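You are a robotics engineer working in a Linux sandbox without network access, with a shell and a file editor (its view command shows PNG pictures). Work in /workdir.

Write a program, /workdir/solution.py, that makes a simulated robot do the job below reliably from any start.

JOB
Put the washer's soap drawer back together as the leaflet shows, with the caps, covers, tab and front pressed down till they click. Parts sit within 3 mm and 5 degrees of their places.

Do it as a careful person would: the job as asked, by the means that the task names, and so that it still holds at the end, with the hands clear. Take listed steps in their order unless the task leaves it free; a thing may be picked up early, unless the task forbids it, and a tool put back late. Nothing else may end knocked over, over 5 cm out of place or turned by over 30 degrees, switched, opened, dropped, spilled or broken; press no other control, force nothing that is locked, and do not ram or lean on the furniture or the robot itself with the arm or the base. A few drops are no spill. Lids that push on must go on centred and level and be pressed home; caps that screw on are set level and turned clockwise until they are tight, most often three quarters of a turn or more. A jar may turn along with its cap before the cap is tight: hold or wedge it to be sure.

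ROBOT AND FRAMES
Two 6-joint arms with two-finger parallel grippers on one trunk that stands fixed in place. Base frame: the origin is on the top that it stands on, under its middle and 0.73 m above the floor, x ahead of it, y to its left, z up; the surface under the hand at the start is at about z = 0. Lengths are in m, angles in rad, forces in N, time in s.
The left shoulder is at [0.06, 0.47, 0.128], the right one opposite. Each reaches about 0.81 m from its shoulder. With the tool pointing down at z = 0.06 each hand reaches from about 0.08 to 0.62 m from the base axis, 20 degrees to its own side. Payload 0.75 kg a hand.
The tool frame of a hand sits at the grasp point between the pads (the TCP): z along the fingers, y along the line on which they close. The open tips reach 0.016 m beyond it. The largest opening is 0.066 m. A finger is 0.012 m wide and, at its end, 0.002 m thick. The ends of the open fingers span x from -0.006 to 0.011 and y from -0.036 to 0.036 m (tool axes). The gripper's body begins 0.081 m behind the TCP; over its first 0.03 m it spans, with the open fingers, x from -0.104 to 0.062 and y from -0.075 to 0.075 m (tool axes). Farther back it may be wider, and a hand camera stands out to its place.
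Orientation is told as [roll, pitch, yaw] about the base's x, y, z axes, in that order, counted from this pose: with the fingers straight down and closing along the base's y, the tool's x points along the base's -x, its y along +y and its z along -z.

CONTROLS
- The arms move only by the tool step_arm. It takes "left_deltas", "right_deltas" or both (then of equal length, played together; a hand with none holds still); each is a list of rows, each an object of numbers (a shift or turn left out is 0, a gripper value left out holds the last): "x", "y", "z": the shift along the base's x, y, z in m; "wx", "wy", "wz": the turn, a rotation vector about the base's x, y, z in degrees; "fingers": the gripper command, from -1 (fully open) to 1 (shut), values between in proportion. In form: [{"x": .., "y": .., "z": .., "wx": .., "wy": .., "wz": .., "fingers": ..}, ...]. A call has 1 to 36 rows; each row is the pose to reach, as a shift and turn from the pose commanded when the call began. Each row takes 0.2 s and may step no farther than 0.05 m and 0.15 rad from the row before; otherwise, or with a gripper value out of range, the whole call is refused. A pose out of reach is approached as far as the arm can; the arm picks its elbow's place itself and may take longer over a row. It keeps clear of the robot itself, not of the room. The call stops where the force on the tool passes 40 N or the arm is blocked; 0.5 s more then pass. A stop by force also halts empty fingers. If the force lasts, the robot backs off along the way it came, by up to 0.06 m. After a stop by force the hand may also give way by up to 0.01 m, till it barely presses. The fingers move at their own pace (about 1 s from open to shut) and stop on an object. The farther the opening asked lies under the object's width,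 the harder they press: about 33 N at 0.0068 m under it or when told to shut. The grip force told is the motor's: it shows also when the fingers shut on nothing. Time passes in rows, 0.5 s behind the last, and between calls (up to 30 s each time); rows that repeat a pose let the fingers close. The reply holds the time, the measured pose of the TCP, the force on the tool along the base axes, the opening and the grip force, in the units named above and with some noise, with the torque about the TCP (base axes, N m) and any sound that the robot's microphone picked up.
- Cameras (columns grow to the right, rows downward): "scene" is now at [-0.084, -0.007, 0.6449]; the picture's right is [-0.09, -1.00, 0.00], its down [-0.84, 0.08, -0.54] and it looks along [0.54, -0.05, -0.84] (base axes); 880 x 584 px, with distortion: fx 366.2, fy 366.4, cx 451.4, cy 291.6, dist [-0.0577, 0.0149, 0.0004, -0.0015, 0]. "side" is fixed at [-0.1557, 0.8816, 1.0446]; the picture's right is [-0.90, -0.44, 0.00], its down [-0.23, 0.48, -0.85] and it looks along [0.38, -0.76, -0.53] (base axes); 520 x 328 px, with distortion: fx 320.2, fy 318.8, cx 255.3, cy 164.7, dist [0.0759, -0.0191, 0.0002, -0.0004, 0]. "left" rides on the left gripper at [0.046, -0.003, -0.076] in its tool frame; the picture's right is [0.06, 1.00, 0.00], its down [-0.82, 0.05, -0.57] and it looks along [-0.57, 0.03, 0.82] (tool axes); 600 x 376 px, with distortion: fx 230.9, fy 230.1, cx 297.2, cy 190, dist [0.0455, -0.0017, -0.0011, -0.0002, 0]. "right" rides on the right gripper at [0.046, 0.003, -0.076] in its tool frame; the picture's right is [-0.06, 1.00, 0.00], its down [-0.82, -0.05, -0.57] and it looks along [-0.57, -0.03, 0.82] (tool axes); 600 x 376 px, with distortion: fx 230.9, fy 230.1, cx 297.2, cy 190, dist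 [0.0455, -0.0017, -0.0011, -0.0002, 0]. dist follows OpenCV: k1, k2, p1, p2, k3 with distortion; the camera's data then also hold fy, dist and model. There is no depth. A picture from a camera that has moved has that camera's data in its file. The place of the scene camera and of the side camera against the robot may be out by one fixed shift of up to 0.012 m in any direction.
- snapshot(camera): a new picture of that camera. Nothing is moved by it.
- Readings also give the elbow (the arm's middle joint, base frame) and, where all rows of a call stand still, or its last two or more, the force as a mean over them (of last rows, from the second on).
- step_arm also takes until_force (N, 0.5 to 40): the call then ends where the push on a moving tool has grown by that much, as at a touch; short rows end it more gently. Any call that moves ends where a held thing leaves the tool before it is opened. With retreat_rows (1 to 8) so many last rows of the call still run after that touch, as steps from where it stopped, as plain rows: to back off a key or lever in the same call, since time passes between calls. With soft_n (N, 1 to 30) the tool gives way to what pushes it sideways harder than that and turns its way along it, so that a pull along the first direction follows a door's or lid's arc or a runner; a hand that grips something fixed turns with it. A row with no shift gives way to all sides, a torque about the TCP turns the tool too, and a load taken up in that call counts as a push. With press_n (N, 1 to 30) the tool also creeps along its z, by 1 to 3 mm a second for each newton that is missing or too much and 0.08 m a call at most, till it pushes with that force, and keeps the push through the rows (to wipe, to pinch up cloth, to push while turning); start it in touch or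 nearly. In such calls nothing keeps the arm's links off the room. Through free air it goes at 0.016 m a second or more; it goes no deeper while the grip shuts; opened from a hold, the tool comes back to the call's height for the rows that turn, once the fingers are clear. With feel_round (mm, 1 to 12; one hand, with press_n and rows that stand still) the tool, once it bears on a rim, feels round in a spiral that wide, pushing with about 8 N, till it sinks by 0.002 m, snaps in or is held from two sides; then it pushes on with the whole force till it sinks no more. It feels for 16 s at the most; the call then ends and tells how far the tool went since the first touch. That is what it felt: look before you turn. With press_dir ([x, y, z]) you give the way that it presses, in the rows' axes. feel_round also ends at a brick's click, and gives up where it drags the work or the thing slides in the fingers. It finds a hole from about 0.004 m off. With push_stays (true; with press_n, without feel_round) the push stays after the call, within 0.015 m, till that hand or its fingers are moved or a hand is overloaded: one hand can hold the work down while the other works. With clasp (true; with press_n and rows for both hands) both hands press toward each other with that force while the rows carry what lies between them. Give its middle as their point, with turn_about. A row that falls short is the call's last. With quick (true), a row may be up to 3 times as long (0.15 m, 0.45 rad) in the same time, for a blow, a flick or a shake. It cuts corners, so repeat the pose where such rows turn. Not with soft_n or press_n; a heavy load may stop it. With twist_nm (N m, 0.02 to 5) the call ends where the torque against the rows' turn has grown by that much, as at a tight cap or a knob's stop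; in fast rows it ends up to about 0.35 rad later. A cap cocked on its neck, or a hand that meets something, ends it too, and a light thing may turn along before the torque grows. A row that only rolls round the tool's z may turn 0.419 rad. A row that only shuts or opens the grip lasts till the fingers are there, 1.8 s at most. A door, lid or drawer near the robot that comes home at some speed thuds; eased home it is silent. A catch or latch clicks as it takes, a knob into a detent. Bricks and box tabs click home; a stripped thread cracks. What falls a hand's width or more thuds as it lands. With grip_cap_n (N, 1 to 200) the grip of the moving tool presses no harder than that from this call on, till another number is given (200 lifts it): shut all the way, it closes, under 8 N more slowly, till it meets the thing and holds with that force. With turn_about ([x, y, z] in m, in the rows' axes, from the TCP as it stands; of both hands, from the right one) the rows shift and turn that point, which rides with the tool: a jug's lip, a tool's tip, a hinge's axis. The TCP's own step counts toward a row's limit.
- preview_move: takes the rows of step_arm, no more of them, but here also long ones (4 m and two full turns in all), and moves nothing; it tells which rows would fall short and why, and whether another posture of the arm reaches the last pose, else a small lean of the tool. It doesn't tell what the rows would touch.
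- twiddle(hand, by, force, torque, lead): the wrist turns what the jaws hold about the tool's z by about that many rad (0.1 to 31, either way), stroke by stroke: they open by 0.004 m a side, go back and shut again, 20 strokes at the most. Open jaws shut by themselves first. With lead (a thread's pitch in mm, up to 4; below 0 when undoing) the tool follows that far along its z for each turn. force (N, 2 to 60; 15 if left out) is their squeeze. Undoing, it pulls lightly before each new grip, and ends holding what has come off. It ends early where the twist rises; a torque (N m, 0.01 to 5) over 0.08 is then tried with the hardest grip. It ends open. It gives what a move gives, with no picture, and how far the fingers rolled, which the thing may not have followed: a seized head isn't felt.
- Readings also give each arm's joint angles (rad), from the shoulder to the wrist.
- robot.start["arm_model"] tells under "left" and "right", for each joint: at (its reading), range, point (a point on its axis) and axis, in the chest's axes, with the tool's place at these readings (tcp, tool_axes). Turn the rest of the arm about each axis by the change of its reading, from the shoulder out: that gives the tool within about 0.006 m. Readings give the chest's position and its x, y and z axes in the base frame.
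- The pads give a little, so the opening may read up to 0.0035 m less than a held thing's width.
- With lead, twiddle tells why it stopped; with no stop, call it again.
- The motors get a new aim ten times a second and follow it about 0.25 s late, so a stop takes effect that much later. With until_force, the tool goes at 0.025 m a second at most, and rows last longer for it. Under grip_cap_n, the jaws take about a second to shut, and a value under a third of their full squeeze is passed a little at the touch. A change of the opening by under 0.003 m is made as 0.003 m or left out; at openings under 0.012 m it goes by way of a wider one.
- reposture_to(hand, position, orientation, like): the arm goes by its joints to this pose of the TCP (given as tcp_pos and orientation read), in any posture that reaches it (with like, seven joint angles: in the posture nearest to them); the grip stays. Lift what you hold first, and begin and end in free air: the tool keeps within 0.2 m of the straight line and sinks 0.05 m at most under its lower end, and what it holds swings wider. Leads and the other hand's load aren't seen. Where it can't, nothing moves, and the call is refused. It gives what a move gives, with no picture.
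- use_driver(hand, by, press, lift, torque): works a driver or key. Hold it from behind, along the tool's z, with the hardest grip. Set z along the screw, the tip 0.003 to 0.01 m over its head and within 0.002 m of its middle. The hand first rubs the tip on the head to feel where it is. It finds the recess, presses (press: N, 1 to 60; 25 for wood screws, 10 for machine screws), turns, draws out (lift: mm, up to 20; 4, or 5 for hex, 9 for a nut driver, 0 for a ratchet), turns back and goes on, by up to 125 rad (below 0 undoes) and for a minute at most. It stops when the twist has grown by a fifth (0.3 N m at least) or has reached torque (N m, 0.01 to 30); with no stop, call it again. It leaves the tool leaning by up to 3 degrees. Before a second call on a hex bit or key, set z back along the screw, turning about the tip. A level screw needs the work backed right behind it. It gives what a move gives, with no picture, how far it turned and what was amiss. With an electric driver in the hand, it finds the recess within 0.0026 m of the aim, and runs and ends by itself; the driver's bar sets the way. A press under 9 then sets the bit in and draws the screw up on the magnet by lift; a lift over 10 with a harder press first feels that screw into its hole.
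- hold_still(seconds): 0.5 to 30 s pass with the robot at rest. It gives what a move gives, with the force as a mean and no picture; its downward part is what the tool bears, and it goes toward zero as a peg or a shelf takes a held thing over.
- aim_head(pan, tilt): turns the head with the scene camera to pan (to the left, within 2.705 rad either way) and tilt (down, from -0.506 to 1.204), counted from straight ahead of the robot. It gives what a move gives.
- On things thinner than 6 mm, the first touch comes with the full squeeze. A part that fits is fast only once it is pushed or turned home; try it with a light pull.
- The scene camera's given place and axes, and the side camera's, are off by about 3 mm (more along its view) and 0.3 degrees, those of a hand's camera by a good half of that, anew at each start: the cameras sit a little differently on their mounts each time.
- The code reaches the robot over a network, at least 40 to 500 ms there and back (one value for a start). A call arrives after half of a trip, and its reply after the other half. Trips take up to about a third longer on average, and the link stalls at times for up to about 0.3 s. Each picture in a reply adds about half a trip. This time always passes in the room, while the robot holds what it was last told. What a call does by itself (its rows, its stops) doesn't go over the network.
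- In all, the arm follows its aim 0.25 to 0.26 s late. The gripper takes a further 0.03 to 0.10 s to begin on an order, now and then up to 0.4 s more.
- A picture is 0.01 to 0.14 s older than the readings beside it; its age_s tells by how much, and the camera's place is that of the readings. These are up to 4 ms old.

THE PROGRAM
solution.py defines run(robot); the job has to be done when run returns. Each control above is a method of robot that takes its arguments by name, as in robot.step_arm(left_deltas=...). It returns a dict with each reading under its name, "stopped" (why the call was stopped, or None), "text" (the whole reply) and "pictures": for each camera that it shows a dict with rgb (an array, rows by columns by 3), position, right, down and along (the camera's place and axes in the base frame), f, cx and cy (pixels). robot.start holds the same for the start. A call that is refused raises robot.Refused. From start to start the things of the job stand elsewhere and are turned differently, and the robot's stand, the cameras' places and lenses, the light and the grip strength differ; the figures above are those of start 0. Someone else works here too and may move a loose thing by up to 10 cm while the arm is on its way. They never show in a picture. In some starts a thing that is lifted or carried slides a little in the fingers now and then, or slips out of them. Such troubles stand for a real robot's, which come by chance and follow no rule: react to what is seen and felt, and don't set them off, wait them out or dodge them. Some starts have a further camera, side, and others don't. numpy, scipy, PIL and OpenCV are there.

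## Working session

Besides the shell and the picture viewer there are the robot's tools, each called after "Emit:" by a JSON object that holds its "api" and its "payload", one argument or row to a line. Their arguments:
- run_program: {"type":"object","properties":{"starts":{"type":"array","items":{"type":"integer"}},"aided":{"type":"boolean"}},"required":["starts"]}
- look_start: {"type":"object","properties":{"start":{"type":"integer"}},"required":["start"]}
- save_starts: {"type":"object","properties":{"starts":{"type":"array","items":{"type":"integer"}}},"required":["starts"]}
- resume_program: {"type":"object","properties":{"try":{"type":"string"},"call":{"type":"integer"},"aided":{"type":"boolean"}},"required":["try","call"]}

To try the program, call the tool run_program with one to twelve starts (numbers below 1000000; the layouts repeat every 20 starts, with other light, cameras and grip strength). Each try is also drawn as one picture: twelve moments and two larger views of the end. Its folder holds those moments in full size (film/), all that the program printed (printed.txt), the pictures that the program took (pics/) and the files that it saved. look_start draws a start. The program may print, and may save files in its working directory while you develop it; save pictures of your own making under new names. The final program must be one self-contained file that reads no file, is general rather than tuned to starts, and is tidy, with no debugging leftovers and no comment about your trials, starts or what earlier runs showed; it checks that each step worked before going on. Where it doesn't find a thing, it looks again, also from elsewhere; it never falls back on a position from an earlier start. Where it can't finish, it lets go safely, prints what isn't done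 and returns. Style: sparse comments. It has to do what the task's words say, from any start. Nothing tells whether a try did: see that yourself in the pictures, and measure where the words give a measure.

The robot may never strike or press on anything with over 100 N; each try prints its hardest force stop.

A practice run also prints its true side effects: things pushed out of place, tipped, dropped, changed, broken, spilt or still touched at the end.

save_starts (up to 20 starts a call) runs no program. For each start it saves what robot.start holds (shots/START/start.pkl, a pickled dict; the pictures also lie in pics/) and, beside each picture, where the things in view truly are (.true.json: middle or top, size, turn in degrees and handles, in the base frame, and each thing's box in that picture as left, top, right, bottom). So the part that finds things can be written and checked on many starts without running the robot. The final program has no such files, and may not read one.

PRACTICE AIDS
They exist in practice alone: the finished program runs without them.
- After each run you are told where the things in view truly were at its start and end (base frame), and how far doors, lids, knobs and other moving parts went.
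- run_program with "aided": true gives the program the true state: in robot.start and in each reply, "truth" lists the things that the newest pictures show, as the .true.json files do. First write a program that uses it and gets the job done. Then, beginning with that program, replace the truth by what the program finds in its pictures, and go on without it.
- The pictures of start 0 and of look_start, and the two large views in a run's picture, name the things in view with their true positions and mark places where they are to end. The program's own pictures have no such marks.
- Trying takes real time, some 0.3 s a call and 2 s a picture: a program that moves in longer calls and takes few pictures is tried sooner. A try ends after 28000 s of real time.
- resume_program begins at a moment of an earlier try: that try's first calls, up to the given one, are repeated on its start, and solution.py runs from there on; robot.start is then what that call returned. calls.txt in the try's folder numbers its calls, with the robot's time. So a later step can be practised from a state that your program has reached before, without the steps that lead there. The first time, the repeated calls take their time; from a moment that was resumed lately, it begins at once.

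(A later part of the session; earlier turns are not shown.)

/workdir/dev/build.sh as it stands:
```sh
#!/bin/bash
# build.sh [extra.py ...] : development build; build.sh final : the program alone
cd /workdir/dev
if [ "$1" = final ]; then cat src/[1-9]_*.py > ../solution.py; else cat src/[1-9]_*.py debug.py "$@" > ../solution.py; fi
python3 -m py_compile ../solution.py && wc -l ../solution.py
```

```bash
cd /workdir && dev/build.sh final && sed -n 1,540p solution.py
```

```text
1817 ../solution.py
"""Puts a washer's soap drawer together in the order of its leaflet.

Every part is found and tracked by fitting its edges in the pictures. One filter joins these fits and learns
how far the arms' readings are out. While one hand sets a part in, the other hand's camera watches from the side.
"""
import copy
import itertools
import re

import cv2
import numpy as np
from scipy.linalg import block_diag
from scipy.spatial.transform import Rotation

MM, DEG = 0.001, np.pi / 180
X, Y, Z = np.eye(3)


class Trouble(Exception):
    """A step did not work out."""


class Blocked(Trouble):
    """A thing is out of sight, or there is no way to take it."""


# ---------------------------------------------------------------- poses

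def pose(p=(0, 0, 0), R=np.eye(3)):
    T = np.eye(4)
    T[:3, :3], T[:3, 3] = R, p
    return T


def inv(T):
    return pose(-T[:3, :3].T @ T[:3, 3], T[:3, :3].T)


def skew(v):
    return np.array([[0, -v[2], v[1]], [v[2], 0, -v[0]], [-v[1], v[0], 0]])


def turn(v):
    angle = np.sqrt(np.dot(v, v)) + 1e-12
    K = skew(v) / angle
    return np.eye(3) + np.sin(angle) * K + (1 - np.cos(angle)) * K @ K


def turn_of(R):
    return Rotation.from_matrix(R[:3, :3]).as_rotvec()


def twist(d):
    return pose(d[:3], turn(d[3:6]))


def twist_of(T):
    return np.r_[T[:3, 3], turn_of(T)]


def adjoint(T):
    R = T[:3, :3]
    return np.block([[R, skew(T[:3, 3]) @ R], [np.zeros((3, 3)), R]])


def apply(T, P):
    return np.asarray(P) @ T[:3, :3].T + T[:3, 3]


def norm(v):
    return np.linalg.norm(v, axis=-1)


def unit(v):
    return v / (norm(v)[..., None] + 1e-12)


def shifted(T, d):
    return pose(T[:3, 3] + d, T[:3, :3])


def backed(T, distance):
    return T @ pose(-distance * Z)


def yaw_of(T):
    return np.arctan2(T[..., 1, 0] - T[..., 0, 1], T[..., 0, 0] + T[..., 1, 1])


def angle_between(a, b):
    return np.arccos(np.clip(unit(a) @ unit(b), -1, 1))


def righting(a, b):
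    """The least turn that takes direction a to direction b."""
    return turn(unit(np.cross(a, b)) * angle_between(a, b))


def variances(shift, angle):
    return np.diag(np.r_[np.ones(3) * shift * MM, np.ones(3) * angle * DEG] ** 2)


def spread(T, pivot, shift, angle):
    """Covariance, in the axes of pose T, of shifts (mm) along and turns (degrees) about the base's axes at pivot."""
    M = adjoint(inv(T) @ pose(pivot))
    return M @ variances(shift, angle) @ M.T


# ---------------------------------------------------------------- shapes

class Shape:
    """Boxes (x0, x1, y0, y1, z0, z1, bevel), upright rods (x, y, radius, z0, z1, bevel) and holes, in mm.

    hue is (angle, half width, least saturation) for a coloured thing; a grey one has at most the saturation tint.
    Edges below floor or within a circle of corners are too unsharp to be used.
    """

    def __init__(self, boxes=(), rods=(), holes=(), step=2.5, hue=None, tint=0.3, pale=False, floor=-1, corners=()):
        self.boxes = np.array(boxes, float).reshape(-1, 7) * MM
        self.rods = np.array(rods, float).reshape(-1, 6) * MM
        self.hue, self.tint, self.pale, self.step = hue, tint, pale, step * MM
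        rows = [self.box_edges(b) for b in self.boxes]
        for x, y, r, z0, z1, bevel in self.rods:
            rows += [self.ring(x, y, r, z1, bevel, 1, 1), self.ring(x, y, r, z0, bevel, -1, 1)]
        E = np.vstack(rows)
        self.points = E[:, :3]
        self.centre = (self.points.min(0) + self.points.max(0)) / 2
        self.size = np.ptp(self.points, axis=0)
        aside = 0.3 * MM * (E[:, 3:6] - E[:, 6:9])
        keep = (self.distance(E[:, :3] + aside) > 0) & (self.distance(E[:, :3] - aside) > 0) & (E[:, 2] > floor * MM)
        for x, y, r in corners:
            keep &= norm(E[:, :2] / MM - (x, y)) > r
        self.edges = np.vstack([E[keep]] + [self.ring(x * MM, 0, r * MM, z * MM, 0, 1, -1) for x, r, z in holes])
        self.is_hole = np.arange(len(self.edges)) >= keep.sum()

    def with_solid(self, other, at):
        """This shape, partly hidden by another one at a shift."""
        both = copy.copy(self)
        both.boxes = np.vstack([self.boxes, other.boxes + np.r_[np.repeat(at, 2), 0]])
        both.rods = np.vstack([self.rods, other.rods + np.r_[at[:2], 0, at[2], at[2], 0]])
        return both

    def box_edges(self, b):
        """Rows of point, the normals of its two faces, and bevel."""
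        span, rows = b[:6].reshape(3, 2), []
        for (d, i, j), si, sj in itertools.product(((0, 2, 1), (1, 2, 0), (2, 0, 1)), (0, 1), (0, 1)):
            length = span[d, 1] - span[d, 0] - 2 * b[6]
            n = max(1, int(length / self.step))
            E = np.zeros((n, 10))
            E[:, d] = span[d, 0] + b[6] + (np.arange(n) + 0.5) / n * length
            E[:, i], E[:, j] = span[i, si], span[j, sj]
            E[:, 3 + i], E[:, 6 + j], E[:, 9] = 2 * si - 1, 2 * sj - 1, b[6]
            rows.append(E)
        return np.vstack(rows)

    def ring(self, x, y, r, z, bevel, up, out):
        a = np.linspace(0, 2 * np.pi, max(16, int(2 * np.pi * r / self.step)), endpoint=False)
        E = np.zeros((len(a), 10))
        E[:, 0], E[:, 1], E[:, 2] = x + r * np.cos(a), y + r * np.sin(a), z
        E[:, 5], E[:, 6], E[:, 7], E[:, 9] = up, out * np.cos(a), out * np.sin(a), bevel
        return E

    def distance(self, P):
        """How far points are outside the shape; below zero inside."""
        b, c, P = self.boxes, self.rods, P[:, None]
        boxes = np.maximum(b[:, 0:6:2] - P, P - b[:, 1:6:2])
        rods = np.stack([norm(P[..., :2] - c[:, :2]) - c[:, 2], np.maximum(c[:, 3] - P[..., 2], P[..., 2] - c[:, 4])], 2)
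        return np.hstack([norm(np.maximum(d, 0)) + np.minimum(d.max(2), 0) for d in (boxes, rods)]).min(1)

    def hides(self, eye, P, grow):
        """Which of the points P lie behind the shape, seen from eye."""
        d = P - eye
        d = np.where(abs(d) < 1e-9, 1e-9, d)
        g = grow - self.boxes[:, 6:] * 0.3 * (grow < 0)
        t0, t1 = (self.boxes[:, 0:6:2] - g - eye) / d[:, None], (self.boxes[:, 1:6:2] + g - eye) / d[:, None]
        near, far = np.minimum(t0, t1).max(2), np.maximum(t0, t1).min(2)
        hit = ((near < far) & (near < 1) & (far > 0)).any(1)
        for x, y, r, z0, z1, bevel in self.rods:
            g = grow - bevel * 0.3 * (grow < 0)
            e = eye[:2] - (x, y)
            a, b = (d[:, :2] ** 2).sum(1), d[:, :2] @ e
            root = b * b - a * (e @ e - (r + g) ** 2)
            s = np.sqrt(np.maximum(root, 0))
            t0, t1 = (z0 - g - eye[2]) / d[:, 2], (z1 + g - eye[2]) / d[:, 2]
            near, far = np.maximum((-b - s) / a, np.minimum(t0, t1)), np.minimum((s - b) / a, np.maximum(t0, t1))
            hit |= (root > 0) & (near < far) & (near < 1) & (far > 0)
        return hit

    def contour(self, eye, thin=1):
        """The edge points seen from eye, their directions and outward normals, and which are outline or top."""
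        E, hole = self.edges[::thin], self.is_hole[::thin]
        P, A, B, r = E[:, :3], E[:, 3:6], E[:, 6:9], E[:, 9:]
        D, V = np.cross(A, B), unit(eye - P)
        sees_a, sees_b = (A * V).sum(1) > 0, (B * V).sum(1) > 0
        outline = sees_a != sees_b
        N = unit(np.cross(D, V))
        N *= np.sign((N * np.where(outline[:, None], A + B, B)).sum(1))[:, None]
        Q = P + r * (np.where(outline[:, None], N, (A + B) * np.sqrt(0.5)) - A - B)
        sharp = outline | sees_a & (r[:, 0] < 1.05 * MM)
        rows = [(Q, D, N, outline, sees_a & (A[:, 2] > 0.5), hole, sharp)]
        for (x, y, radius, z0, z1, bevel), side in itertools.product(self.rods, (-1, 1)):
            e = eye[:2] - (x, y)
            a = np.arctan2(e[1], e[0]) + side * np.arccos(radius / max(norm(e), radius))
            z = np.linspace(z0 + bevel, z1 - bevel, 14)[1:-1:thin]
            n, yes = np.tile([np.cos(a), np.sin(a), 0], (len(z), 1)), np.ones(len(z), bool)
            rows.append((n * radius + (x, y, 0) + np.outer(z, Z), n * 0 + Z, n, yes, ~yes, ~yes,
                         yes & (norm(e) > 1.5 * radius)))
        Q, D, N, outline, top, hole, ok = (np.concatenate(c) for c in zip(*rows))
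        ok[ok] = ~self.hides(eye, Q[ok], -0.15 * MM)
        Q, D, N, outline, top, hole = (c[ok] for c in (Q, D, N, outline, top, hole))
        if self.hue:
            outline &= hole | ~self.hides(eye, 3 * (Q + 1.2 * MM * N) - 2 * eye, -0.15 * MM)
        return Q, D, N, outline, top


def tube(x0, x1, y0, y1, z0, z1, wall, bevel=0.0):
    return [(x0, x0 + wall, y0, y1, z0, z1, bevel), (x1 - wall, x1, y0, y1, z0, z1, bevel),
            (x0, x1, y0, y0 + wall, z0, z1, bevel), (x0, x1, y1 - wall, y1, z0, z1, bevel)]


def tub_shape():
    boxes = tube(-104, 116, -92, 92, 0, 58, 2.8) + tube(53.8, 82.8, -11.5, 11.5, 0, 54.6, 3)
    boxes += [(-103, 115, -91, 91, 0, 4, 0), (-2.9, 0, -30, 30, 0, 57.8, 0), (27.1, 30, -91, -30, 0, 57.8, 0)]
    for side, slot in ((1, 58.15), (-1, 81.25)):
        boxes += [(-103, 115, *sorted((side * 28.75, side * 31.65)), 0, 57.9, 0)]
        boxes += tube(-116, -102.2, *sorted((side * 41.6, side * 68.6)), 0, 46.2, 2)
        for x, (y0, y1) in itertools.product((slot - 5.4, slot + 2.8), ((30, 36.6), (84.3, 91))):
            boxes += [(x, x + 2.6, *sorted((side * y0, side * y1)), 0, 52.8, 0.3)]
    boxes += [(-4.6, -1.8, y0, y1, 0, 30, 0.3) for y0, y1 in ((30, 36.6), (84.3, 91))]
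    rods = [(x, y, 4.5, 0, 41, 1.5) for x, y in POSTS]
    return Shape(boxes, rods, pale=True, floor=12, corners=[(x, y, 6) for x in (-102, 116) for y in (-92, 92)])


def cover_shape(length, hue):
    x = length / 2
    boxes = [(-x, x, -29.5, 29.5, 8, 10, 0), (2 - x, x - 2, -27.5, 27.5, 0, 8.5, 0), (-3, 25, -6, 6, 6, 26, 2)]
    return Shape(boxes, holes=[(25 - x, 15, 10)], hue=hue)


def cup_shape():
    boxes = tube(-47.5, 47.5, -28, 28, 0, 44, 2.6, 0.8) + [(35.5, 47.5, -13, 13, 30, 74, 2), (-46, 46, -27, 27, 0, 2, 0)]
    return Shape(boxes, [(-12.1, 0, 4, 0, 34, 0.8)], floor=4, corners=[(x, y, 6) for x in (-47, 47) for y in (-28, 28)])


def panel_shape():
    boxes = [(-12.1, 3.9, -100, 100, 0, 82, 3), (-12.5, -11, -60, 60, 11, 34, 0)]
    boxes += [box for y in (-65, 45) for box in ((3, 12.8, y, y + 20, 52, 58, 0.3), (8.8, 12.8, y, y + 20, 14, 57, 0.3))]
    return Shape(boxes, step=3, tint=0.55)


POSTS = ((-29.6, 0), (0.45, -60.4))


# ---------------------------------------------------------------- pictures

def camera_pose(picture):
    u, _, vt = np.linalg.svd(np.array([picture["right"], picture["down"], picture["along"]]).T)
    return pose(picture["position"], u @ vt)


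class View:
    """A picture taken from pose T; free marks the pixels that the hands do not cover."""

    def __init__(self, picture, T, balance=1.0):
        self.T = T
        self.image = cv2.GaussianBlur(np.float32(picture["rgb"] * balance), (0, 0), 0.6)
        self.f = np.array([picture["f"], picture.get("fy", picture["f"])])
        self.c = np.array([picture["cx"], picture["cy"]])
        self.dist = np.array(picture.get("dist", [0] * 5), float)
        self.free = np.zeros(self.image.shape[:2], np.uint8)
        self.free[4:-4, 4:-4] = 1

    def project(self, P):
        """The pixels of points given in the camera's axes."""
        z = np.maximum(P[..., 2], 0.005)
        x, y = P[..., 0] / z, P[..., 1] / z
        k1, k2, p1, p2, _ = self.dist.tolist()
        r = np.minimum(x * x + y * y, 3.0)
        k = 1 + r * (k1 + k2 * r) + 2 * (p1 * y + p2 * x)
        return np.stack([x * k + p2 * r, y * k + p1 * r], -1) * self.f + self.c

    def pixels(self, P):
        return self.project(apply(inv(self.T), P))

    def on_plane(self, uv, z):
        K = np.array([[self.f[0], 0, self.c[0]], [0, self.f[1], self.c[1]], [0, 0, 1]])
        xy = cv2.undistortPoints(np.array(uv, float).reshape(-1, 1, 2), K, self.dist).reshape(-1, 2)
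        d = np.c_[xy, np.ones(len(xy))] @ self.T[:3, :3].T
        return self.T[:3, 3] + d * ((z - self.T[2, 3]) / np.minimum(d[:, 2], -1e-3))[:, None]

    def index(self, uv):
        h, w = self.free.shape
        return np.clip(uv[..., 1] + 0.5, 0, h - 1).astype(int), np.clip(uv[..., 0] + 0.5, 0, w - 1).astype(int)

    def sees(self, uv):
        return self.free[self.index(uv)] > 0

    def sample(self, uv):
        uv = np.float32(uv)
        return cv2.remap(self.image, uv[..., 0], uv[..., 1], cv2.INTER_LINEAR, borderMode=cv2.BORDER_REPLICATE)

    def cover(self, P):
        """Takes the hull of the points P out of use."""
        P = apply(inv(self.T), P)
        if (P[:, 2] > 0.01).sum() > 2:
            hull = cv2.convexHull(np.int32(np.clip(self.project(P[P[:, 2] > 0.01]), -5000, 5000)))
            cv2.fillConvexPoly(self.free, hull, 0)
            cv2.polylines(self.free, [hull], True, 0, 6)


def colour_match(rgb, shape):
    """How well colours suit a shape, from 0 to 1."""
    hsv = cv2.cvtColor(np.ascontiguousarray(rgb, np.float32), cv2.COLOR_RGB2HSV)
    if not shape.hue:
        return np.clip((shape.tint - hsv[..., 1]) / 0.1, 0, 1)
    angle, width, least = shape.hue
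    off = abs((hsv[..., 0] - angle + 180) % 360 - 180)
    return np.clip((width - off) / 10 + 0.5, 0, 1) * np.clip((hsv[..., 1] - least) / 0.12 + 0.5, 0, 1)


def edge_candidates(view, shape, uv, n, outline, top, reach, most=5):
    """Places and strengths of the likeliest edges along each normal n."""
    s = np.arange(-reach - 3, reach + 3.01, 0.5)
    line, side = uv[:, None] + s[:, None] * n[:, None], n[:, None, ::-1] * (1, -1)
    c = (view.sample(line) + view.sample(line + side) + view.sample(line - side)) / 3
    step = c[:, 7:-5] - c[:, 5:-7]
    g = norm(step) / np.sqrt(3)
    w = g / (g + 4 + 0.05 * c[:, 6:-6].mean(2))
    m = colour_match(c, shape)
    if shape.hue:
        inner, outer = np.maximum(m[:, 2:-10], m[:, :-12]), np.minimum(m[:, 10:-2], m[:, 12:])
        w *= inner * np.where(outline[:, None], 1 - 0.75 * outer, 0.7 * outer)
    else:
        w *= m[:, 3:-9] * np.where(shape.pale & top[:, None] & (step.sum(2) > 0), 0.25, 1)
    a, b, e = g[:, :-2], g[:, 1:-1], g[:, 2:]
    w = w[:, 1:-1] * ((b > a) & (b >= e))
    at = s[7:-7] + 0.25 * (a - e) / np.minimum(a - 2 * b + e, -1e-6)
    best = np.argsort(-w, axis=1)[:, :most]
    at, w = np.take_along_axis(at, best, 1), np.take_along_axis(w, best, 1)
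    at = np.where(w > 0, at, 0)
    return at, w ** 2 * view.sees(uv[:, None] + at[..., None] * n[:, None])


def distinct(uv, gap):
    """Picks one of each group of points that fall together in a picture."""
    return np.sort(np.unique(np.round(uv / gap) @ (1, 1e5), return_index=True)[1])


def trace(view, shape, T, others=(), thin=1, gap=0):
    """A shape's visible edge points: pixels, normals, outline and top flags, and how they move with its pose."""
    C = inv(view.T) @ T
    Q, D, N, outline, top = shape.contour(inv(C)[:3, 3], thin)
    P = apply(C, Q)
    uv = view.project(P)
    ok = view.sees(uv) & (P[:, 2] > 0.02)
    for other, place in others:
        O = inv(place) @ view.T
        ok[ok] = ~other.hides(O[:3, 3], apply(O, P[ok] * 0.98), 0.7 * MM)
    if gap:
        ok = np.flatnonzero(ok)[distinct(uv[ok], gap)]
    Q, D, N, outline, top, P, uv = (a[ok] for a in (Q, D, N, outline, top, P, uv))
    G = np.stack([view.project(P + 1e-5 * axis) - uv for axis in C[:3, :3].T], 2) / 1e-5
    n = unit(np.einsum("nij,nj->ni", G, D))[:, ::-1] * (1, -1)
    J = np.einsum("ni,nij->nj", n, G)
    sign = np.sign((J * N).sum(1))[:, None]
    return uv, n * sign, outline, top, np.c_[J * sign, np.cross(Q, J * sign), outline | top]


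def settle(J, at, w, info, offset, d, widths):
    """Soft assignment of edges under a shrinking window, from several seeds d at once."""
    JJ = (J[:, :, None] * J[:, None]).reshape(len(J), -1)
    for width in widths:
        r = np.float32(at - (d @ J.T)[..., None])
        p = w * np.exp(r * r * np.float32(-0.5 / width ** 2))
        total = p.sum(2)
        scale = 0.15 / width ** 2 / (total + 0.08)
        H = ((total * scale) @ JJ).reshape(-1, *info.shape) + info
        d = d + np.linalg.solve(H, (((p * r).sum(2) * scale) @ J - (d + offset) @ info)[..., None])[..., 0]
    support = 0.15 * np.log1p(total / 0.08).sum(1)
    return d, support, support - 0.5 * ((d + offset) @ info * (d + offset)).sum(1), H


class Fit:
    """A pose with its covariance, how many edge points should show, the share of them found, and their support."""

    def __init__(self, T, cov=None, count=0, share=0.0, support=0.0, score=-np.inf):
        self.T, self.cov, self.count, self.share, self.support, self.score = T, cov, count, share, support, score
        self.level = False


def fit(view, shape, T0, cov, others=(), gap=0):
    """The pose near T0 (covariance cov, in its own axes) at which a shape best suits the picture.

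    A seventh unknown lets all edges swell or shrink with the camera's blur.
    """
    cov = block_diag(cov, 0.3 ** 2)
    info, best, starts = np.linalg.inv(cov), Fit(T0), [T0]
    uv, n, outline, top, J = trace(view, shape, T0, others, 1 + len(shape.edges) // 700, gap)
    if len(J) < 8:
        return best
    reach = int(min(40, 3 * np.sqrt(np.percentile((J @ cov * J).sum(1), 80))))
    if reach > 5:
        at, w = edge_candidates(view, shape, uv, n, outline, top, reach)
        d = np.random.default_rng(0).normal(size=(20 + 2 * reach, 7)) @ np.linalg.cholesky(cov).T
        d *= np.minimum(1, 0.8 * reach / np.percentile(abs(d @ J.T), 80, axis=1))[:, None]
        d[0] = 0
        d, _, score, _ = settle(J, at, w, info, 0, d, np.repeat([min(5, reach / 3), min(4, reach / 3), 2.5, 2, 1.5, 1.2], 2))
        picks = []
        for e in d[np.argsort(-score)]:
            if len(picks) < 3 and all(np.sqrt(np.mean((J @ (e - p)) ** 2)) > 1.5 for p in picks):
                picks.append(e)
        starts = [T0 @ twist(e) for e in picks]
    for T in starts:
        for span, widths in ((6, [2.5, 2, 2, 1.5, 1.5, 1, 1]), (3, [1, 1, 0.7, 0.7, 0.7])):
            uv, n, outline, top, J = trace(view, shape, T, others, 1, gap)
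            if len(J) < 8:
                break
            at, w = edge_candidates(view, shape, uv, n, outline, top, span)
            d, support, score, H = settle(J, at, w, info, np.r_[twist_of(inv(T0) @ T), 0], np.zeros((1, 7)), widths)
            T = T @ twist(d[0])
        else:
            found = ((abs(at - (J @ d[0])[:, None]) < 1.0) & (w > 0.1)).any(1)
            share = found[outline].sum() / max(outline.sum(), 8) if shape.hue else found.mean()
            if score[0] > best.score:
                best = Fit(T, np.linalg.inv(H[0])[:6, :6], len(found), share, support[0], score[0])
    return best


def edge_maps(view, shape, slack):
    """For eight directions, how strong an edge lies near each pixel."""
    image = colour_match(view.image, shape)[..., None] * 100 if shape.hue else view.image
    gx, gy = (cv2.Sobel(image, cv2.CV_32F, *d).reshape(image.shape) / 4 for d in ((1, 0), (0, 1)))
    xx, yy, xy = (gx * gx).mean(2), (gy * gy).mean(2), (gx * gy).mean(2)
    g, direction = np.sqrt(xx + yy), np.arctan2(2 * xy, xx - yy)
    strength = g / (g + (40 if shape.hue else 6 + 0.08 * image.mean(2))) * view.free
    maps = [cv2.dilate(strength * np.float32(np.cos(direction - k * np.pi / 4).clip(0) ** 2), np.ones((3, 3)))
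            for k in range(8)]
    return np.array([cv2.GaussianBlur(m, (0, 0), slack) for m in maps])


def spots_at(view, pixels, height, cell, allowed):
    """The places of a grid at a height that show at the pixels and are allowed."""
    spots = view.on_plane(pixels, height) if len(pixels) else np.zeros((0, 3))
    spots = np.unique(np.round(spots[allowed(spots), :2] / cell), axis=0) * cell
    return np.c_[spots, np.full(len(spots), height)]


def patches(spots, size):
    number = np.unique(np.floor(spots / size), axis=0, return_inverse=True)[1].ravel()
    return [spots[number == k] for k in range(number.max() + 1)]


def template(view, shape, R, spot, most):
    """Edge points of a shape with its middle at a spot, about that, and their directions (of eight) in the picture.

    R is a turn, or several that differ by a roll about the line of sight.
    """
    first, thin = R.reshape(-1, 3, 3)[0], 1 + len(shape.edges) // most
    Q, D, _, outline, _ = shape.contour((view.T[:3, 3] - spot) @ first + shape.centre, thin)
    Q, D = (a[outline] if shape.hue else a for a in (Q - shape.centre, D))
    keep = distinct(view.pixels(spot + Q @ first.T), thin * shape.step * view.f[0] / norm(view.T[:3, 3] - spot))
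    Q, D = (a[keep] @ R.swapaxes(-1, -2) for a in (Q, D))
    along = view.pixels(spot + Q + MM * D) - view.pixels(spot + Q)
    return Q, np.round(np.arctan2(along[..., 0], -along[..., 1]) / (np.pi / 8)).astype(int) % 8


def best_apart(shape, found, gap, most):
    """The best of the (score, pose) pairs that lie a gap apart."""
    picks, probes = [], shape.centre + (np.eye(3) - 1 / 3) * shape.size * (1 if len(shape.boxes) else Z)
    for _, T in sorted(found, key=lambda f: -f[0]):
        if all(norm(apply(T, probes) - apply(other, probes)).max() > gap for other in picks):
            picks.append(T)
            if len(picks) == most:
                break
    return picks


def body_pixels(view, shape):
    body = np.uint8(colour_match(view.image, shape) > 0.5) & view.free
    return np.argwhere(cv2.erode(body, np.ones((3, 3))))[:, ::-1]


def search(view, shape, rests, level, allowed):
    """Likely poses of a shape that rests on a level in one of the given turns, where allowed(points) lets it."""
    pixels, cell = body_pixels(view, shape), np.clip(max(shape.size) / 35, 0.003, 0.008)
    found, maps = [], None
    for rest in rests:
        spots = spots_at(view, pixels, np.ptp(shape.points @ rest[2]) / 2 + level, cell, allowed)
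        if not len(spots):
            continue
        far = norm(spots.mean(0) - view.T[:3, 3])
        if maps is None:
            maps = edge_maps(view, shape, 0.5 * cell * view.f[0] / far)
        radius = np.hypot(*((shape.points - shape.centre) @ rest[:2].T).T).max()
        yaws = np.linspace(0, 2 * np.pi, int(np.clip(np.pi * radius / cell, 16, 72)), endpoint=False)
        for yaw, here in itertools.product(yaws, patches(spots, 0.33 * far)):
            R = turn(yaw * Z) @ rest
            Q, bins = template(view, shape, R, here.mean(0), 250)
            for thin, keep in ((1 + len(Q) // 32, 24), (1, 2)):
                at = view.index(view.pixels(here[:, None] + Q[::thin]))
                n = at[0].shape[1] + 1
                score = maps[(bins[::thin], *at)].sum(1) / np.sqrt(n * (view.free[at].sum(1) + 0.3 * n))
                order = np.argsort(-score)[:keep]
                here, score = here[order], score[order]
            found += [(s, pose(spot - R @ shape.centre, R)) for s, spot in zip(score, here)]
    return best_apart(shape, found, 2.5 * cell, 6)


def search_anyhow(view, shape, allowed):
    """Likely poses of a shape that may be tipped in any way."""
    eye, pixels, cell = view.T[:3, 3], body_pixels(view, shape), np.clip(max(shape.size) / 25, 0.003, 0.006)
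    rise = 0.012 + 0.05 * eye[2]
    spots = np.vstack([spots_at(view, pixels, height, cell, allowed) for height in np.arange(0.01 + rise / 3, 0.1, rise)])
    if not len(spots):
        return []
    far, (rows, columns), found = norm(spots.mean(0) - eye), view.free.shape, []
    maps = edge_maps(view, shape, 0.6 * cell * view.f[0] / far)
    angles = np.linspace(0, 2 * np.pi, int(2 * max(shape.size) / cell) + 8, endpoint=False)
    z, a = np.linspace(-1, 1, 401)[1::2], np.arange(200) * 2.39996
    tips = [righting(up, Z) for up in np.c_[np.sqrt(1 - z * z) * np.cos(a), np.sqrt(1 - z * z) * np.sin(a), z]]
    for here in patches(spots, (0.3 * far, 0.3 * far, rise)):
        middle = here.mean(0)
        rolls = np.array([righting(Z, eye - middle) @ turn(angle * Z) for angle in angles])
        shifts = np.int32(np.round(view.pixels(here) - view.pixels(middle)) @ (1, columns))
        for tip in tips:
            R = rolls @ tip
            Q, bins = template(view, shape, R, middle, 200)
            row, column = view.index(view.pixels(middle + Q))
            at = np.int32((bins * rows + row) * columns + column)
            score = maps.take(at[..., None] + shifts, mode="clip").sum(1) / (at.shape[1] + 1) ** 0.75
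            k, s = np.unravel_index(score.argmax(), score.shape)
            turned = righting(eye - middle, eye - here[s]) @ R[k]
            found.append((score[k, s], pose(here[s] - turned @ shape.centre, turned)))
    return best_apart(shape, found, 2.5 * cell, 120)


# ---------------------------------------------------------------- things

UPRIGHT = [np.eye(3)]
```

```bash
cd /workdir && sed -n 540,955p solution.py
```

```text
def tipped(axis, *degrees):
    return [turn(a * DEG * axis) for a in degrees]


class Grip:
    """Where fingers take a thing, the axis on which they close, its width there and their gap from it, in mm."""

    def __init__(self, point, axis, width, cost=0, gap=6):
        self.point, self.axis, self.width, self.cost = np.array(point) * MM, axis, width * MM, cost
        self.opening, self.square = (width + 2 * gap) * MM, max(abs(axis)) > 0.99


class Thing:
    """A shape and, once found, its pose T: in the base frame, or in that of its holder.

    It can be set down in the turns stands, and may also be found in the turns lies; spins counts the turns about its z
    that look alike. A part has a seat (mm) in its host and begins to enter it at the height travel above that.
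    If it clicks, it has a button: the point to be pressed on. Its seat may have a funnel, so many mm wide.
    """

    def __init__(self, name, shape, stands=UPRIGHT, lies=(), spins=1, host=None, seat=(0, 0, 0), travel=0, grips=(),
                 button=None, funnel=0):
        self.name, self.shape, self.stands, self.lies, self.spins, self.host = name, shape, stands, lies, spins, host
        self.seat, self.travel, self.grips = pose(np.array(seat) * MM), travel * MM, grips
        self.button, self.funnel = None if button is None else np.array(button) * MM, funnel * MM
        self.round, self.looks = not len(shape.boxes), shape
        self.T = self.former = self.holder = self.span = self.backdrop = None
        self.last_seen, self.tries = np.array([0.35, 0, 0]), 0
        self.inspected = self.top_known = self.in_the_way = self.home = False

    def place(self):
        return self.holder.place() @ self.T if self.holder else self.T

    def goal(self):
        return self.host.place() @ self.seat

    def middle(self):
        return self.last_seen if self.T is None else apply(self.place(), self.shape.centre)

    def lowest(self, T):
        return apply(T, self.shape.points)[:, 2].min()

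    def spun(self, T):
        return [T @ pose(R=turn(2 * np.pi * k / self.spins * Z)) for k in range(self.spins)]

    def spun_like(self, T, goal):
        return min(self.spun(T), key=lambda S: norm(turn_of(inv(S) @ goal)))

    def is_near(self, T, goal, shift, angle):
        """Whether the poses T and goal differ by less than so many mm and degrees, spins aside."""
        askew = angle_between(T[:3, 2], goal[:3, 2]) if self.round else norm(turn_of(inv(self.spun_like(T, goal)) @ goal))
        return norm(apply(T, self.shape.centre) - apply(goal, self.shape.centre)) < shift * MM and askew < angle * DEG

    def is_seated(self, T):
        return self.host is not None and self.host.T is not None and self.is_near(T, self.goal(), 3, 5)


def cap(name, radius, height, hue, host, seat, travel):
    return Thing(name, Shape(rods=[(0, 0, radius, 0, height, 1.5)], hue=hue, step=2), tipped(Y, 0, 90), (), 24,
                 host, seat, travel, [Grip((0, 0, height - 13), Y, 2 * radius)], (0, 0, height))


def cover(name, length, hue, tub, y):
    return Thing(name, cover_shape(length, hue), UPRIGHT, tipped(Y, 20, -20) + tipped(X, 25, -25), 1,
                 tub, (length / 2 - 102, y, 51), 7, [Grip((9, 0, 17), Y, 12)], (4, 0, 26))


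def gate(name, tub, x, y):
    shape = Shape([(-2, 2, -28, 28, 0, 52, 0), (-6, 6, -12, 12, 51, 72, 1.5)], hue=(266, 26, 0.2))
    return Thing(name, shape, tipped(Y, 86), tipped(Y, 0, 35, 65, 105) + tipped(X, 90), 2, tub, (x, y, 4), 54,
                 [Grip((0, 0, 61), X, 12), Grip((0, 0, 63), Y, 24, 1), Grip((0, 0, 42), Y, 56, 6, 4.5)]
                 + [Grip((0, y, z), X, 4, 8) for y, z in ((20, 28), (-20, 28), (0, 10))])


def liquid_cup(tub):
    return Thing("liquid cup", cup_shape(), tipped(X, 0, 90, -90) + tipped(Y, 90, -90), tipped(Y, -160), 1,
                 tub, (-53, 60.4, 4), 54,
                 [Grip((41.5, 0, 62), Y, 26), Grip((41.5, 0, 62), X, 12, 1), Grip((10, 0, 22), Y, 56, 6, 4.5)])


def release_tab(tub):
    shape = Shape([(-21, 21, -14, 14, 14, 28, 2.5), (-10.5, 10.5, -7.5, 7.5, 0, 15, 0.5)], hue=(27, 16, 0.5), step=2)
    return Thing("release tab", shape, tipped(X, 0, 90, 180), tipped(X, 67) + tipped(Y, 55, 90), 2, tub, (68, 0, 41), 13,
                 [Grip((0, 0, 20), Y, 28), Grip((0, 0, 20), X, 42, 1), Grip((13, 0, 21), Y, 28, 6), Grip((0, 0, 6), X, 21, 6),
                  Grip((0, 0, 6), Y, 15, 6)], (0, 0, 28), 3)


def front_panel(tub):
    """Face up it can only be taken aslant by an edge, with one fingertip slid under it."""
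    grips = [Grip((-4.1, 0, 70), X, 16), Grip((-4.1, 0, 7), X, 16, 6)] + [Grip((9, y, 49), Y, 20, 2) for y in (-55, 55)]
    grips += [Grip((-7.9, y, 41 + 27.3 * end), unit(X + end * Z), 34, 6 + abs(y) / 25, 3) for end in (-1, 1)
              for y in (0, -25, 25)]
    return Thing("front panel", panel_shape(), tipped(Y, 0, -90, 180), tipped(Y, 90, 30, -30, 62, -62), 1,
                 tub, (-120.5, 0, 2), 30, grips, (-4.1, 0, 82))


def make_things():
    """The tub, the leaflet, and the parts in the leaflet's order."""
    tub = Thing("tub", tub_shape())
    leaflet = Thing("leaflet", Shape([(0, 3, -210, 210, 0, 306, 0)], step=8, pale=True), tipped(Y, 29))
    cup = liquid_cup(tub)
    teal, yellow, blue, green = (176, 21, 0.25), (50, 14, 0.35), (210, 16, 0.42), (125, 35, 0.25)
    parts = [cap(f"{column} cap", 10, 42, teal, tub, (*post, 6), 35) for column, post in zip(("bleach", "softener"), POSTS)]
    parts += [cover("softener cover", 130, blue, tub, -60.4), cover("bleach cover", 100, green, tub, 0),
              gate("right gate", tub, 81.25, -60.4), gate("left gate", tub, 58.15, 60.4), cup,
              release_tab(tub), cap("short cap", 9, 36, yellow, cup, (-12.1, 0, 6), 28), front_panel(tub)]
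    return tub, leaflet, parts


# ---------------------------------------------------------------- arms

JOINTS = [0, 1, 3, 4, 5, 6]
DOWN = np.diag([-1.0, 1, -1])
OPEN = 0.066
REACH = 0.584  # from shoulder to wrist
LINK, MAST = 0.045, 0.05  # radii
PLAY = np.array([5, 10, 7, 3, 3, 5]) * 0.001  # how far friction lets each joint trail its aim
STIFFNESS = np.array([250, 250, 250, 80, 80, 80])  # N m per rad
TOUCH = 8  # N; friction alone reads less
PAD = np.array([2.5, 0, 11.5]) * MM
TIP = np.array([2.5, 0, 15.5]) * MM
# A finger's cross-sections: x from and to, y from and to (beyond half the opening), at z.
BLADE = np.array([(-3, 8, 0, 2.5, 15.5), (-13, 22, 4, 19.5, -42)]) * MM
ROOT = np.array([(-14, 25, 4, 28, -45), (-15, 25, 5, 42, -70)]) * MM
BODY = np.array([(-104, 62, -75, 75, -81), (-104, 62, -75, 75, -111)]) * MM
LENS = np.array([(36, 62, -13, 13, -70), (36, 62, -13, 13, -81)]) * MM


def tapered(sections, levels, across):
    """Points on the solid between two cross-sections."""
    return np.array([(x, y, z) for x0, x1, y0, y1, z in np.linspace(*sections, levels)
                     for x in np.linspace(x0, x1, across[0]) for y in np.linspace(y0, y1, across[1])])


FINGER_POINTS = tapered(BLADE, 13, (3, 2)), tapered(ROOT, 2, (2, 3))
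BODY_POINTS = tapered(BODY, 2, (6, 6)), tapered(LENS, 2, (2, 2))


def hand_solids(width):
    fingers = [(P + width / 2 * Y) * (1, side, 1) for side in (1, -1) for P in FINGER_POINTS]
    return fingers + list(BODY_POINTS)


HAND = np.vstack(hand_solids(OPEN))


def lean(T):
    return np.arccos(np.clip(-T[..., 2, 2], -1, 1))


def eased(n, slower=0.25):
    """n shares of a way that begins and ends slower."""
    s = np.linspace(0, 1, n + 1)[1:]
    return s - slower * np.sin(2 * np.pi * s) / (2 * np.pi)


def pointing(p, yaw, tilt=0.0):
    """A tool pose whose fingers lean out toward yaw."""
    return pose(p, turn(yaw * Z) @ turn(-tilt * Y) @ DOWN)


class Arm:
    """Moves a hand to true poses, allowing for its readings' errors and for the play that friction leaves."""

    def __init__(self, robot, name, side):
        self.robot, self.name, self.side = robot, name, side
        start, model = robot.start, robot.start["arm_model"][name]
        chest = np.array(start["chest position"])
        self.at, self.limits = np.array(model["at"])[JOINTS], np.array(model["range"])[JOINTS]
        self.axes, self.pivots = unit(np.array(model["axis"], float)[JOINTS]), np.array(model["point"])[JOINTS] + chest
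        u, _, vt = np.linalg.svd(np.array(model["tool_axes"]).T)
        self.home = pose(np.array(model["tcp"]) + chest, u @ vt)
        self.shoulder = self.pivots[1]
        self.errors, self.span = np.zeros(18), None  # of the joints, of the camera's mount, and the tool's sway
        self.read(start)
        self.command = self.forward(self.q)[0]
        self.mount = inv(self.command) @ camera_pose(start["pictures"][name])
        self.seen_at, self.view, self.balance, self.held, self.grip = self.q, None, None, None, None
        self.stopped = self.clicked = self.slipped = False
        self.sag, self.lead = np.array([0, 4, -10, -3, 2, 4]) * 0.001, np.zeros(6)
        self.rest = pointing((0.33, side * 0.47, 0.19), 0)

    def read(self, reply):
        R = Rotation.from_euler("xyz", reply[f"{self.name}_orientation"]).as_matrix() @ DOWN
        self.q = self.inverse(pose(reply[f"{self.name}_tcp_pos"], R), np.array(reply[f"{self.name}_joint angles"])[JOINTS])
        self.width = reply[f"{self.name}_gripper_width"]
        self.force = np.array(reply[f"{self.name}_contact_force"])

    def forward(self, q):
        """The tool's pose, its Jacobian and the joints' places."""
        T, axes, pivots = np.eye(4), [], []
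        for axis, pivot, angle in zip(self.axes, self.pivots, q - self.at):
            axes.append(T[:3, :3] @ axis)
            pivots.append(apply(T, pivot))
            R = turn(axis * angle)
            T = T @ pose(pivot - R @ pivot, R)
        T, axes, pivots = T @ self.home, np.array(axes), np.array(pivots)
        return T, np.vstack([np.cross(axes, T[:3, 3] - pivots).T, axes.T]), pivots

    def inverse(self, T, q):
        for _ in range(30):
            F, J, _ = self.forward(q)
            miss = np.r_[T[:3, 3] - F[:3, 3], turn_of(T[:3, :3] @ F[:3, :3].T)]
            step = np.linalg.solve(J.T @ J + 1e-7 * np.eye(6), J.T @ miss)
            q = q + step / max(1, abs(step).max() / 0.5)
            if abs(step).max() < 1e-3:
                break
        return q

    def tool(self):
        return self.forward(self.q + self.errors[:6])[0] @ twist(self.errors[12:])

    place = tool

    def camera(self):
        return self.tool() @ self.mount @ twist(self.errors[6:12])

    def joints_for(self, T, near):
        return self.inverse(T @ inv(twist(self.errors[12:])), near + self.errors[:6]) - self.errors[:6]

    def outstretch(self, T):
        """From the shoulder to the wrist."""
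        return T[..., :3, 3] - 0.2 * T[..., :3, 2] - self.shoulder

    def stretch(self, T):
        return norm(self.outstretch(T))

    def heading(self, T):
        """The tool's yaw, counted the way round that its wrist can turn, and the direction that the arm points in."""
        out = self.outstretch(T)
        ahead = np.arctan2(out[..., 1], out[..., 0])
        return ahead + (yaw_of(T[..., :3, :3] @ DOWN) - ahead + np.pi) % (2 * np.pi) - np.pi, ahead

    def between(self, A, B, shares):
        """Poses on the way from A to B, drawn in where they would be out of reach."""
        a, b, poses = self.heading(A)[0], self.heading(B)[0], []
        for s in shares:
            R = righting(-Z, A[:3, 2] * (1 - s) + B[:3, 2] * s) @ turn((a + (b - a) * s) * Z) @ DOWN
            T = pose(A[:3, 3] * (1 - s) + B[:3, 3] * s, R)
            out = self.outstretch(T)
            excess = norm(out[:2]) - np.sqrt(max(0.59 ** 2 - out[2] ** 2, 0))
            poses.append(shifted(T, -max(excess, 0) * unit(out * (1, 1, 0))))
        return poses

    def links(self, T):
        """Points along the wrist and forearm with the tool at T."""
        out = self.outstretch(T)
        elbow = out / 2 + unit(np.cross(np.cross(out, Z), out)) * np.sqrt(max(0.303 ** 2 - out @ out / 4, 0))
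        return self.shoulder + np.vstack([out + np.outer((0.08, 0.04), T[:3, 2]), np.linspace(out, elbow, 8)])

    def spheres(self, T):
        """Middles and radii of balls round the hand and the links."""
        hand, links = apply(T, HAND[::2]), self.links(T)
        return np.vstack([hand, links]), np.r_[np.full(len(hand), 0.008), np.full(len(links), LINK)]

    def clears_mast(self, T):
        hand = np.vstack([apply(backed(T, back), HAND) for back in (0, 0.055)])
        return min(norm(hand[:, :2]).min(), norm(self.links(T)[:, :2]).min() - LINK) > MAST

    def posture(self, T):
        """The joints that reach T with the wrist bent the usual way."""
        q = self.at
        for step in self.between(self.home, T, (0.25, 0.5, 0.75, 1)):
            q = self.joints_for(step, q)
        if q[4] < 0:
            q = q * (1, 1, 1, 1, -1, 1) + (0, 0, 0, np.pi, 0, np.pi)
        return (q + np.pi) % (2 * np.pi) - np.pi

    def at_ease(self, q, margin):
        """Whether the joints keep a margin from their ends, and the wrist from being straight."""
        return bool(np.all((q > self.limits[:, 0] + margin) & (q < self.limits[:, 1] - margin))) and q[4] > 2 * margin

    def can_reach(self, T):
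        yaw, ahead = self.heading(T)
        near = 0.22 < self.stretch(T) < REACH and abs(yaw - ahead) < 2.8
        return near and self.clears_mast(T) and self.at_ease(self.posture(T), 0.12)

    def above(self, T, height):
        """The pose T raised to a height, and righted as far as the wrist needs it there."""
        if height <= T[2, 3]:
            return T
        T, z = shifted(T, (height - T[2, 3]) * Z), T[:3, 2]
        poses = (pose(T[:3, 3], righting(z, (1 - s) * z - s * Z) @ T[:3, :3]) for s in (0, 0.3, 0.6, 1))
        return next((S for S in poses if self.posture(S)[4] < self.limits[4, 1] - 0.1), T)

    def can_follow(self, poses, margin):
        path = itertools.accumulate(poses, lambda q, T: self.joints_for(T, q), initial=self.q)
        return all(self.at_ease(q, margin) for q in path)

    def swing(self, A, B):
        """Poses on the way from A to B along which the wrist's joints turn evenly."""
        (a, b), poses = (q + self.errors[:6] for q in (self.joints_for(A, self.q), self.posture(B))), []
        for s in eased(int(abs(b - a).max() / 0.07) + 2):
            q = a + s * (b - a)
            for _ in range(3):
                T, J, _ = self.forward(q)
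                miss, J = (A + s * (B - A) - T)[:3, 3], J[:3, :3]
                q[:3] += np.linalg.solve(J.T @ J + 0.004 * np.eye(3), J.T @ miss)
                q[2] = max(q[2], min(a[2], b[2], 0.8))
            poses.append(self.forward(q)[0])
        return poses[:-1] + [B]

    def send(self, commands, width=None):
        """Plays commanded poses, in as many calls as they need."""
        poses = [self.command]
        for T in commands:
            A = poses[-1]
            d, w = T[:3, 3] - A[:3, 3], turn_of(T[:3, :3] @ A[:3, :3].T)
            n = int(max(norm(d) / 0.048, norm(w) / 0.145)) + 1
            poses += [pose(A[:3, 3] + d * k / n, turn(w * k / n) @ A[:3, :3]) for k in range(1, n + 1)]
        grip = {} if width is None else {"fingers": float(np.clip(1 - 2 * width / OPEN, -1, 1))}
        for first in range(1, len(poses), 36):
            batch, A = poses[first:first + 36], self.command
            steps = [np.r_[T[:3, 3] - A[:3, 3], turn_of(T[:3, :3] @ A[:3, :3].T) / DEG].round(7).tolist() for T in batch]
            rows = [dict(zip(("x", "y", "z", "wx", "wy", "wz"), step), **grip) for step in steps]
            reply = self.robot.step_arm(**{f"{self.name}_deltas": rows})
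            self.read(reply)
            text, self.command = reply["text"], batch[-1]
            for sound in re.findall("snap|click|pop", "".join(re.findall("heard:.*", text))):
                self.clicked = sound != "pop"
            self.slipped |= "left the tool" in text
            self.stopped = bool(reply["stopped"] or re.search("out of reach|leant on", text))
            if reply["stopped"]:
                self.command = self.forward(self.q)[0]
            elif "out of reach" in text:
                self.command = self.forward(self.q + self.sag + self.lead * PLAY)[0]
            if self.stopped:
                break

    def follow(self, poses, width=None):
        """Leads each joint by its play through the poses, and learns how far the joints sag."""
        q, commands = self.q, []
        for T in poses:
            last, q = q, self.joints_for(T, q)
            self.lead = np.clip(self.lead + np.clip((q - last) / 0.003, -0.6, 0.6), -1, 1)
            commands.append(self.forward(q + self.sag + self.lead * PLAY)[0])
        self.send(commands + commands[-1:], width)
        self.check_free()
        self.sag += 0.4 * np.clip(q - self.q, -0.01, 0.01)

    def has_lost_hold(self):
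        return self.slipped or self.width < min(0.005, self.grip.width - 0.004)

    def check_free(self):
        if self.stopped or self.force[2] > TOUCH or norm(self.force) > 2 * TOUCH:
            raise Trouble(f"the {self.name} hand was stopped on its way")

    def line(self, A, B, step=0.04):
        turning = abs(self.heading(B)[0] - self.heading(A)[0]) + angle_between(A[:3, 2], B[:3, 2])
        n = int(1.25 * max(norm(B[:3, 3] - A[:3, 3]) / step, turning / 0.125) + 1.9)
        return self.between(A, B, eased(n, 0.75 if step < 0.02 else 0.25))

    def move(self, T, width=None, step=0.04):
        self.follow(self.line(self.tool(), T, step), width)

    def slide(self, d, step=0.008):
        """Shifts the command without turning it, which disturbs the joints least."""
        n = int(norm(d) / step) + 1
        self.send([shifted(self.command, d * min(k / n, 1)) for k in range(1, n + 2)])

    def settle(self, T, tolerance, point=PAD, way=None):
        """Brings a point of the tool to where the pose T has it, always arriving from the same side and along way."""
        way = T[:3, 2] if way is None else way
        side = np.cross(Z, T[:3, 3] - self.shoulder)
        side *= 0.016 * np.copysign(1, side @ way if abs(side @ way) > 0.025 else self.lead[0])
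        for gain in (1, 1, 0.8, 0.6, 0.5, 0.5, 0.5):
            now = self.tool()
            miss, askew = apply(T, point) - apply(now, point), turn_of(T[:3, :3] @ now[:3, :3].T)
            if norm(miss - 0.65 * way * (miss @ way)) < tolerance and norm(askew) < 0.008 + 8 * tolerance:
                return
            askew *= gain * (norm(askew) > 0.007)
            aim = pose(self.command[:3, 3] + gain * miss - np.cross(askew, now[:3, :3] @ point), turn(askew) @ self.command[:3, :3])
            run_up = zip((1, 1, 0.6, 0.25, 0, 0, 0, 0), (1, 1, 0.75, 0.5, 0.3, 0.1, 0, 0))
            self.send([shifted(aim, -a * side - b * 0.010 * way) for a, b in run_up])
            self.check_free()

    def draw_back(self, d):
        """Shifts the hand, as far as it is within reach."""
        T = self.tool()
        self.slide(self.between(T, shifted(T, d), [1])[0][:3, 3] - T[:3, 3], 0.012)

    def lower(self, length, force):
        """Goes down until it has gone the length, bears with the force or hears a click."""
        top, sent, gone = self.tool()[2, 3], 0, 0
        while gone < length and self.force[2] < force and sent - gone < 0.025 and not self.clicked:
            step = 0.01 if sent and self.force[2] < 2.5 and length - gone > 0.016 else 0.005
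            self.slide(-step * Z, 0.004)
            sent, gone = sent + step, top - self.tool()[2, 3]
            if self.stopped:
                break

    def press(self, most):
        """Bears straight down ever harder, until it hears a click."""
        start, q = self.command, self.inverse(self.command, self.q)
        per_newton = -self.forward(self.q)[1][2] / STIFFNESS
        for force in range(4, 60, 4):
            if self.clicked or self.force[2] > most:
                break
            self.send([self.forward(q + force * per_newton)[0]] * 3)
            if self.stopped:
                return
        self.send([start] * 3)

    def ease(self):
        if self.force[2] > 3:
            self.slide((self.force[2] - 2) / 1500 * Z)

    def set_fingers(self, width):
        self.send([self.command] * (int(abs(width - self.width) / OPEN * 5) + 2), width)


# ---------------------------------------------------------------- the filter

SWAY = variances(0.35, 0.1)
```

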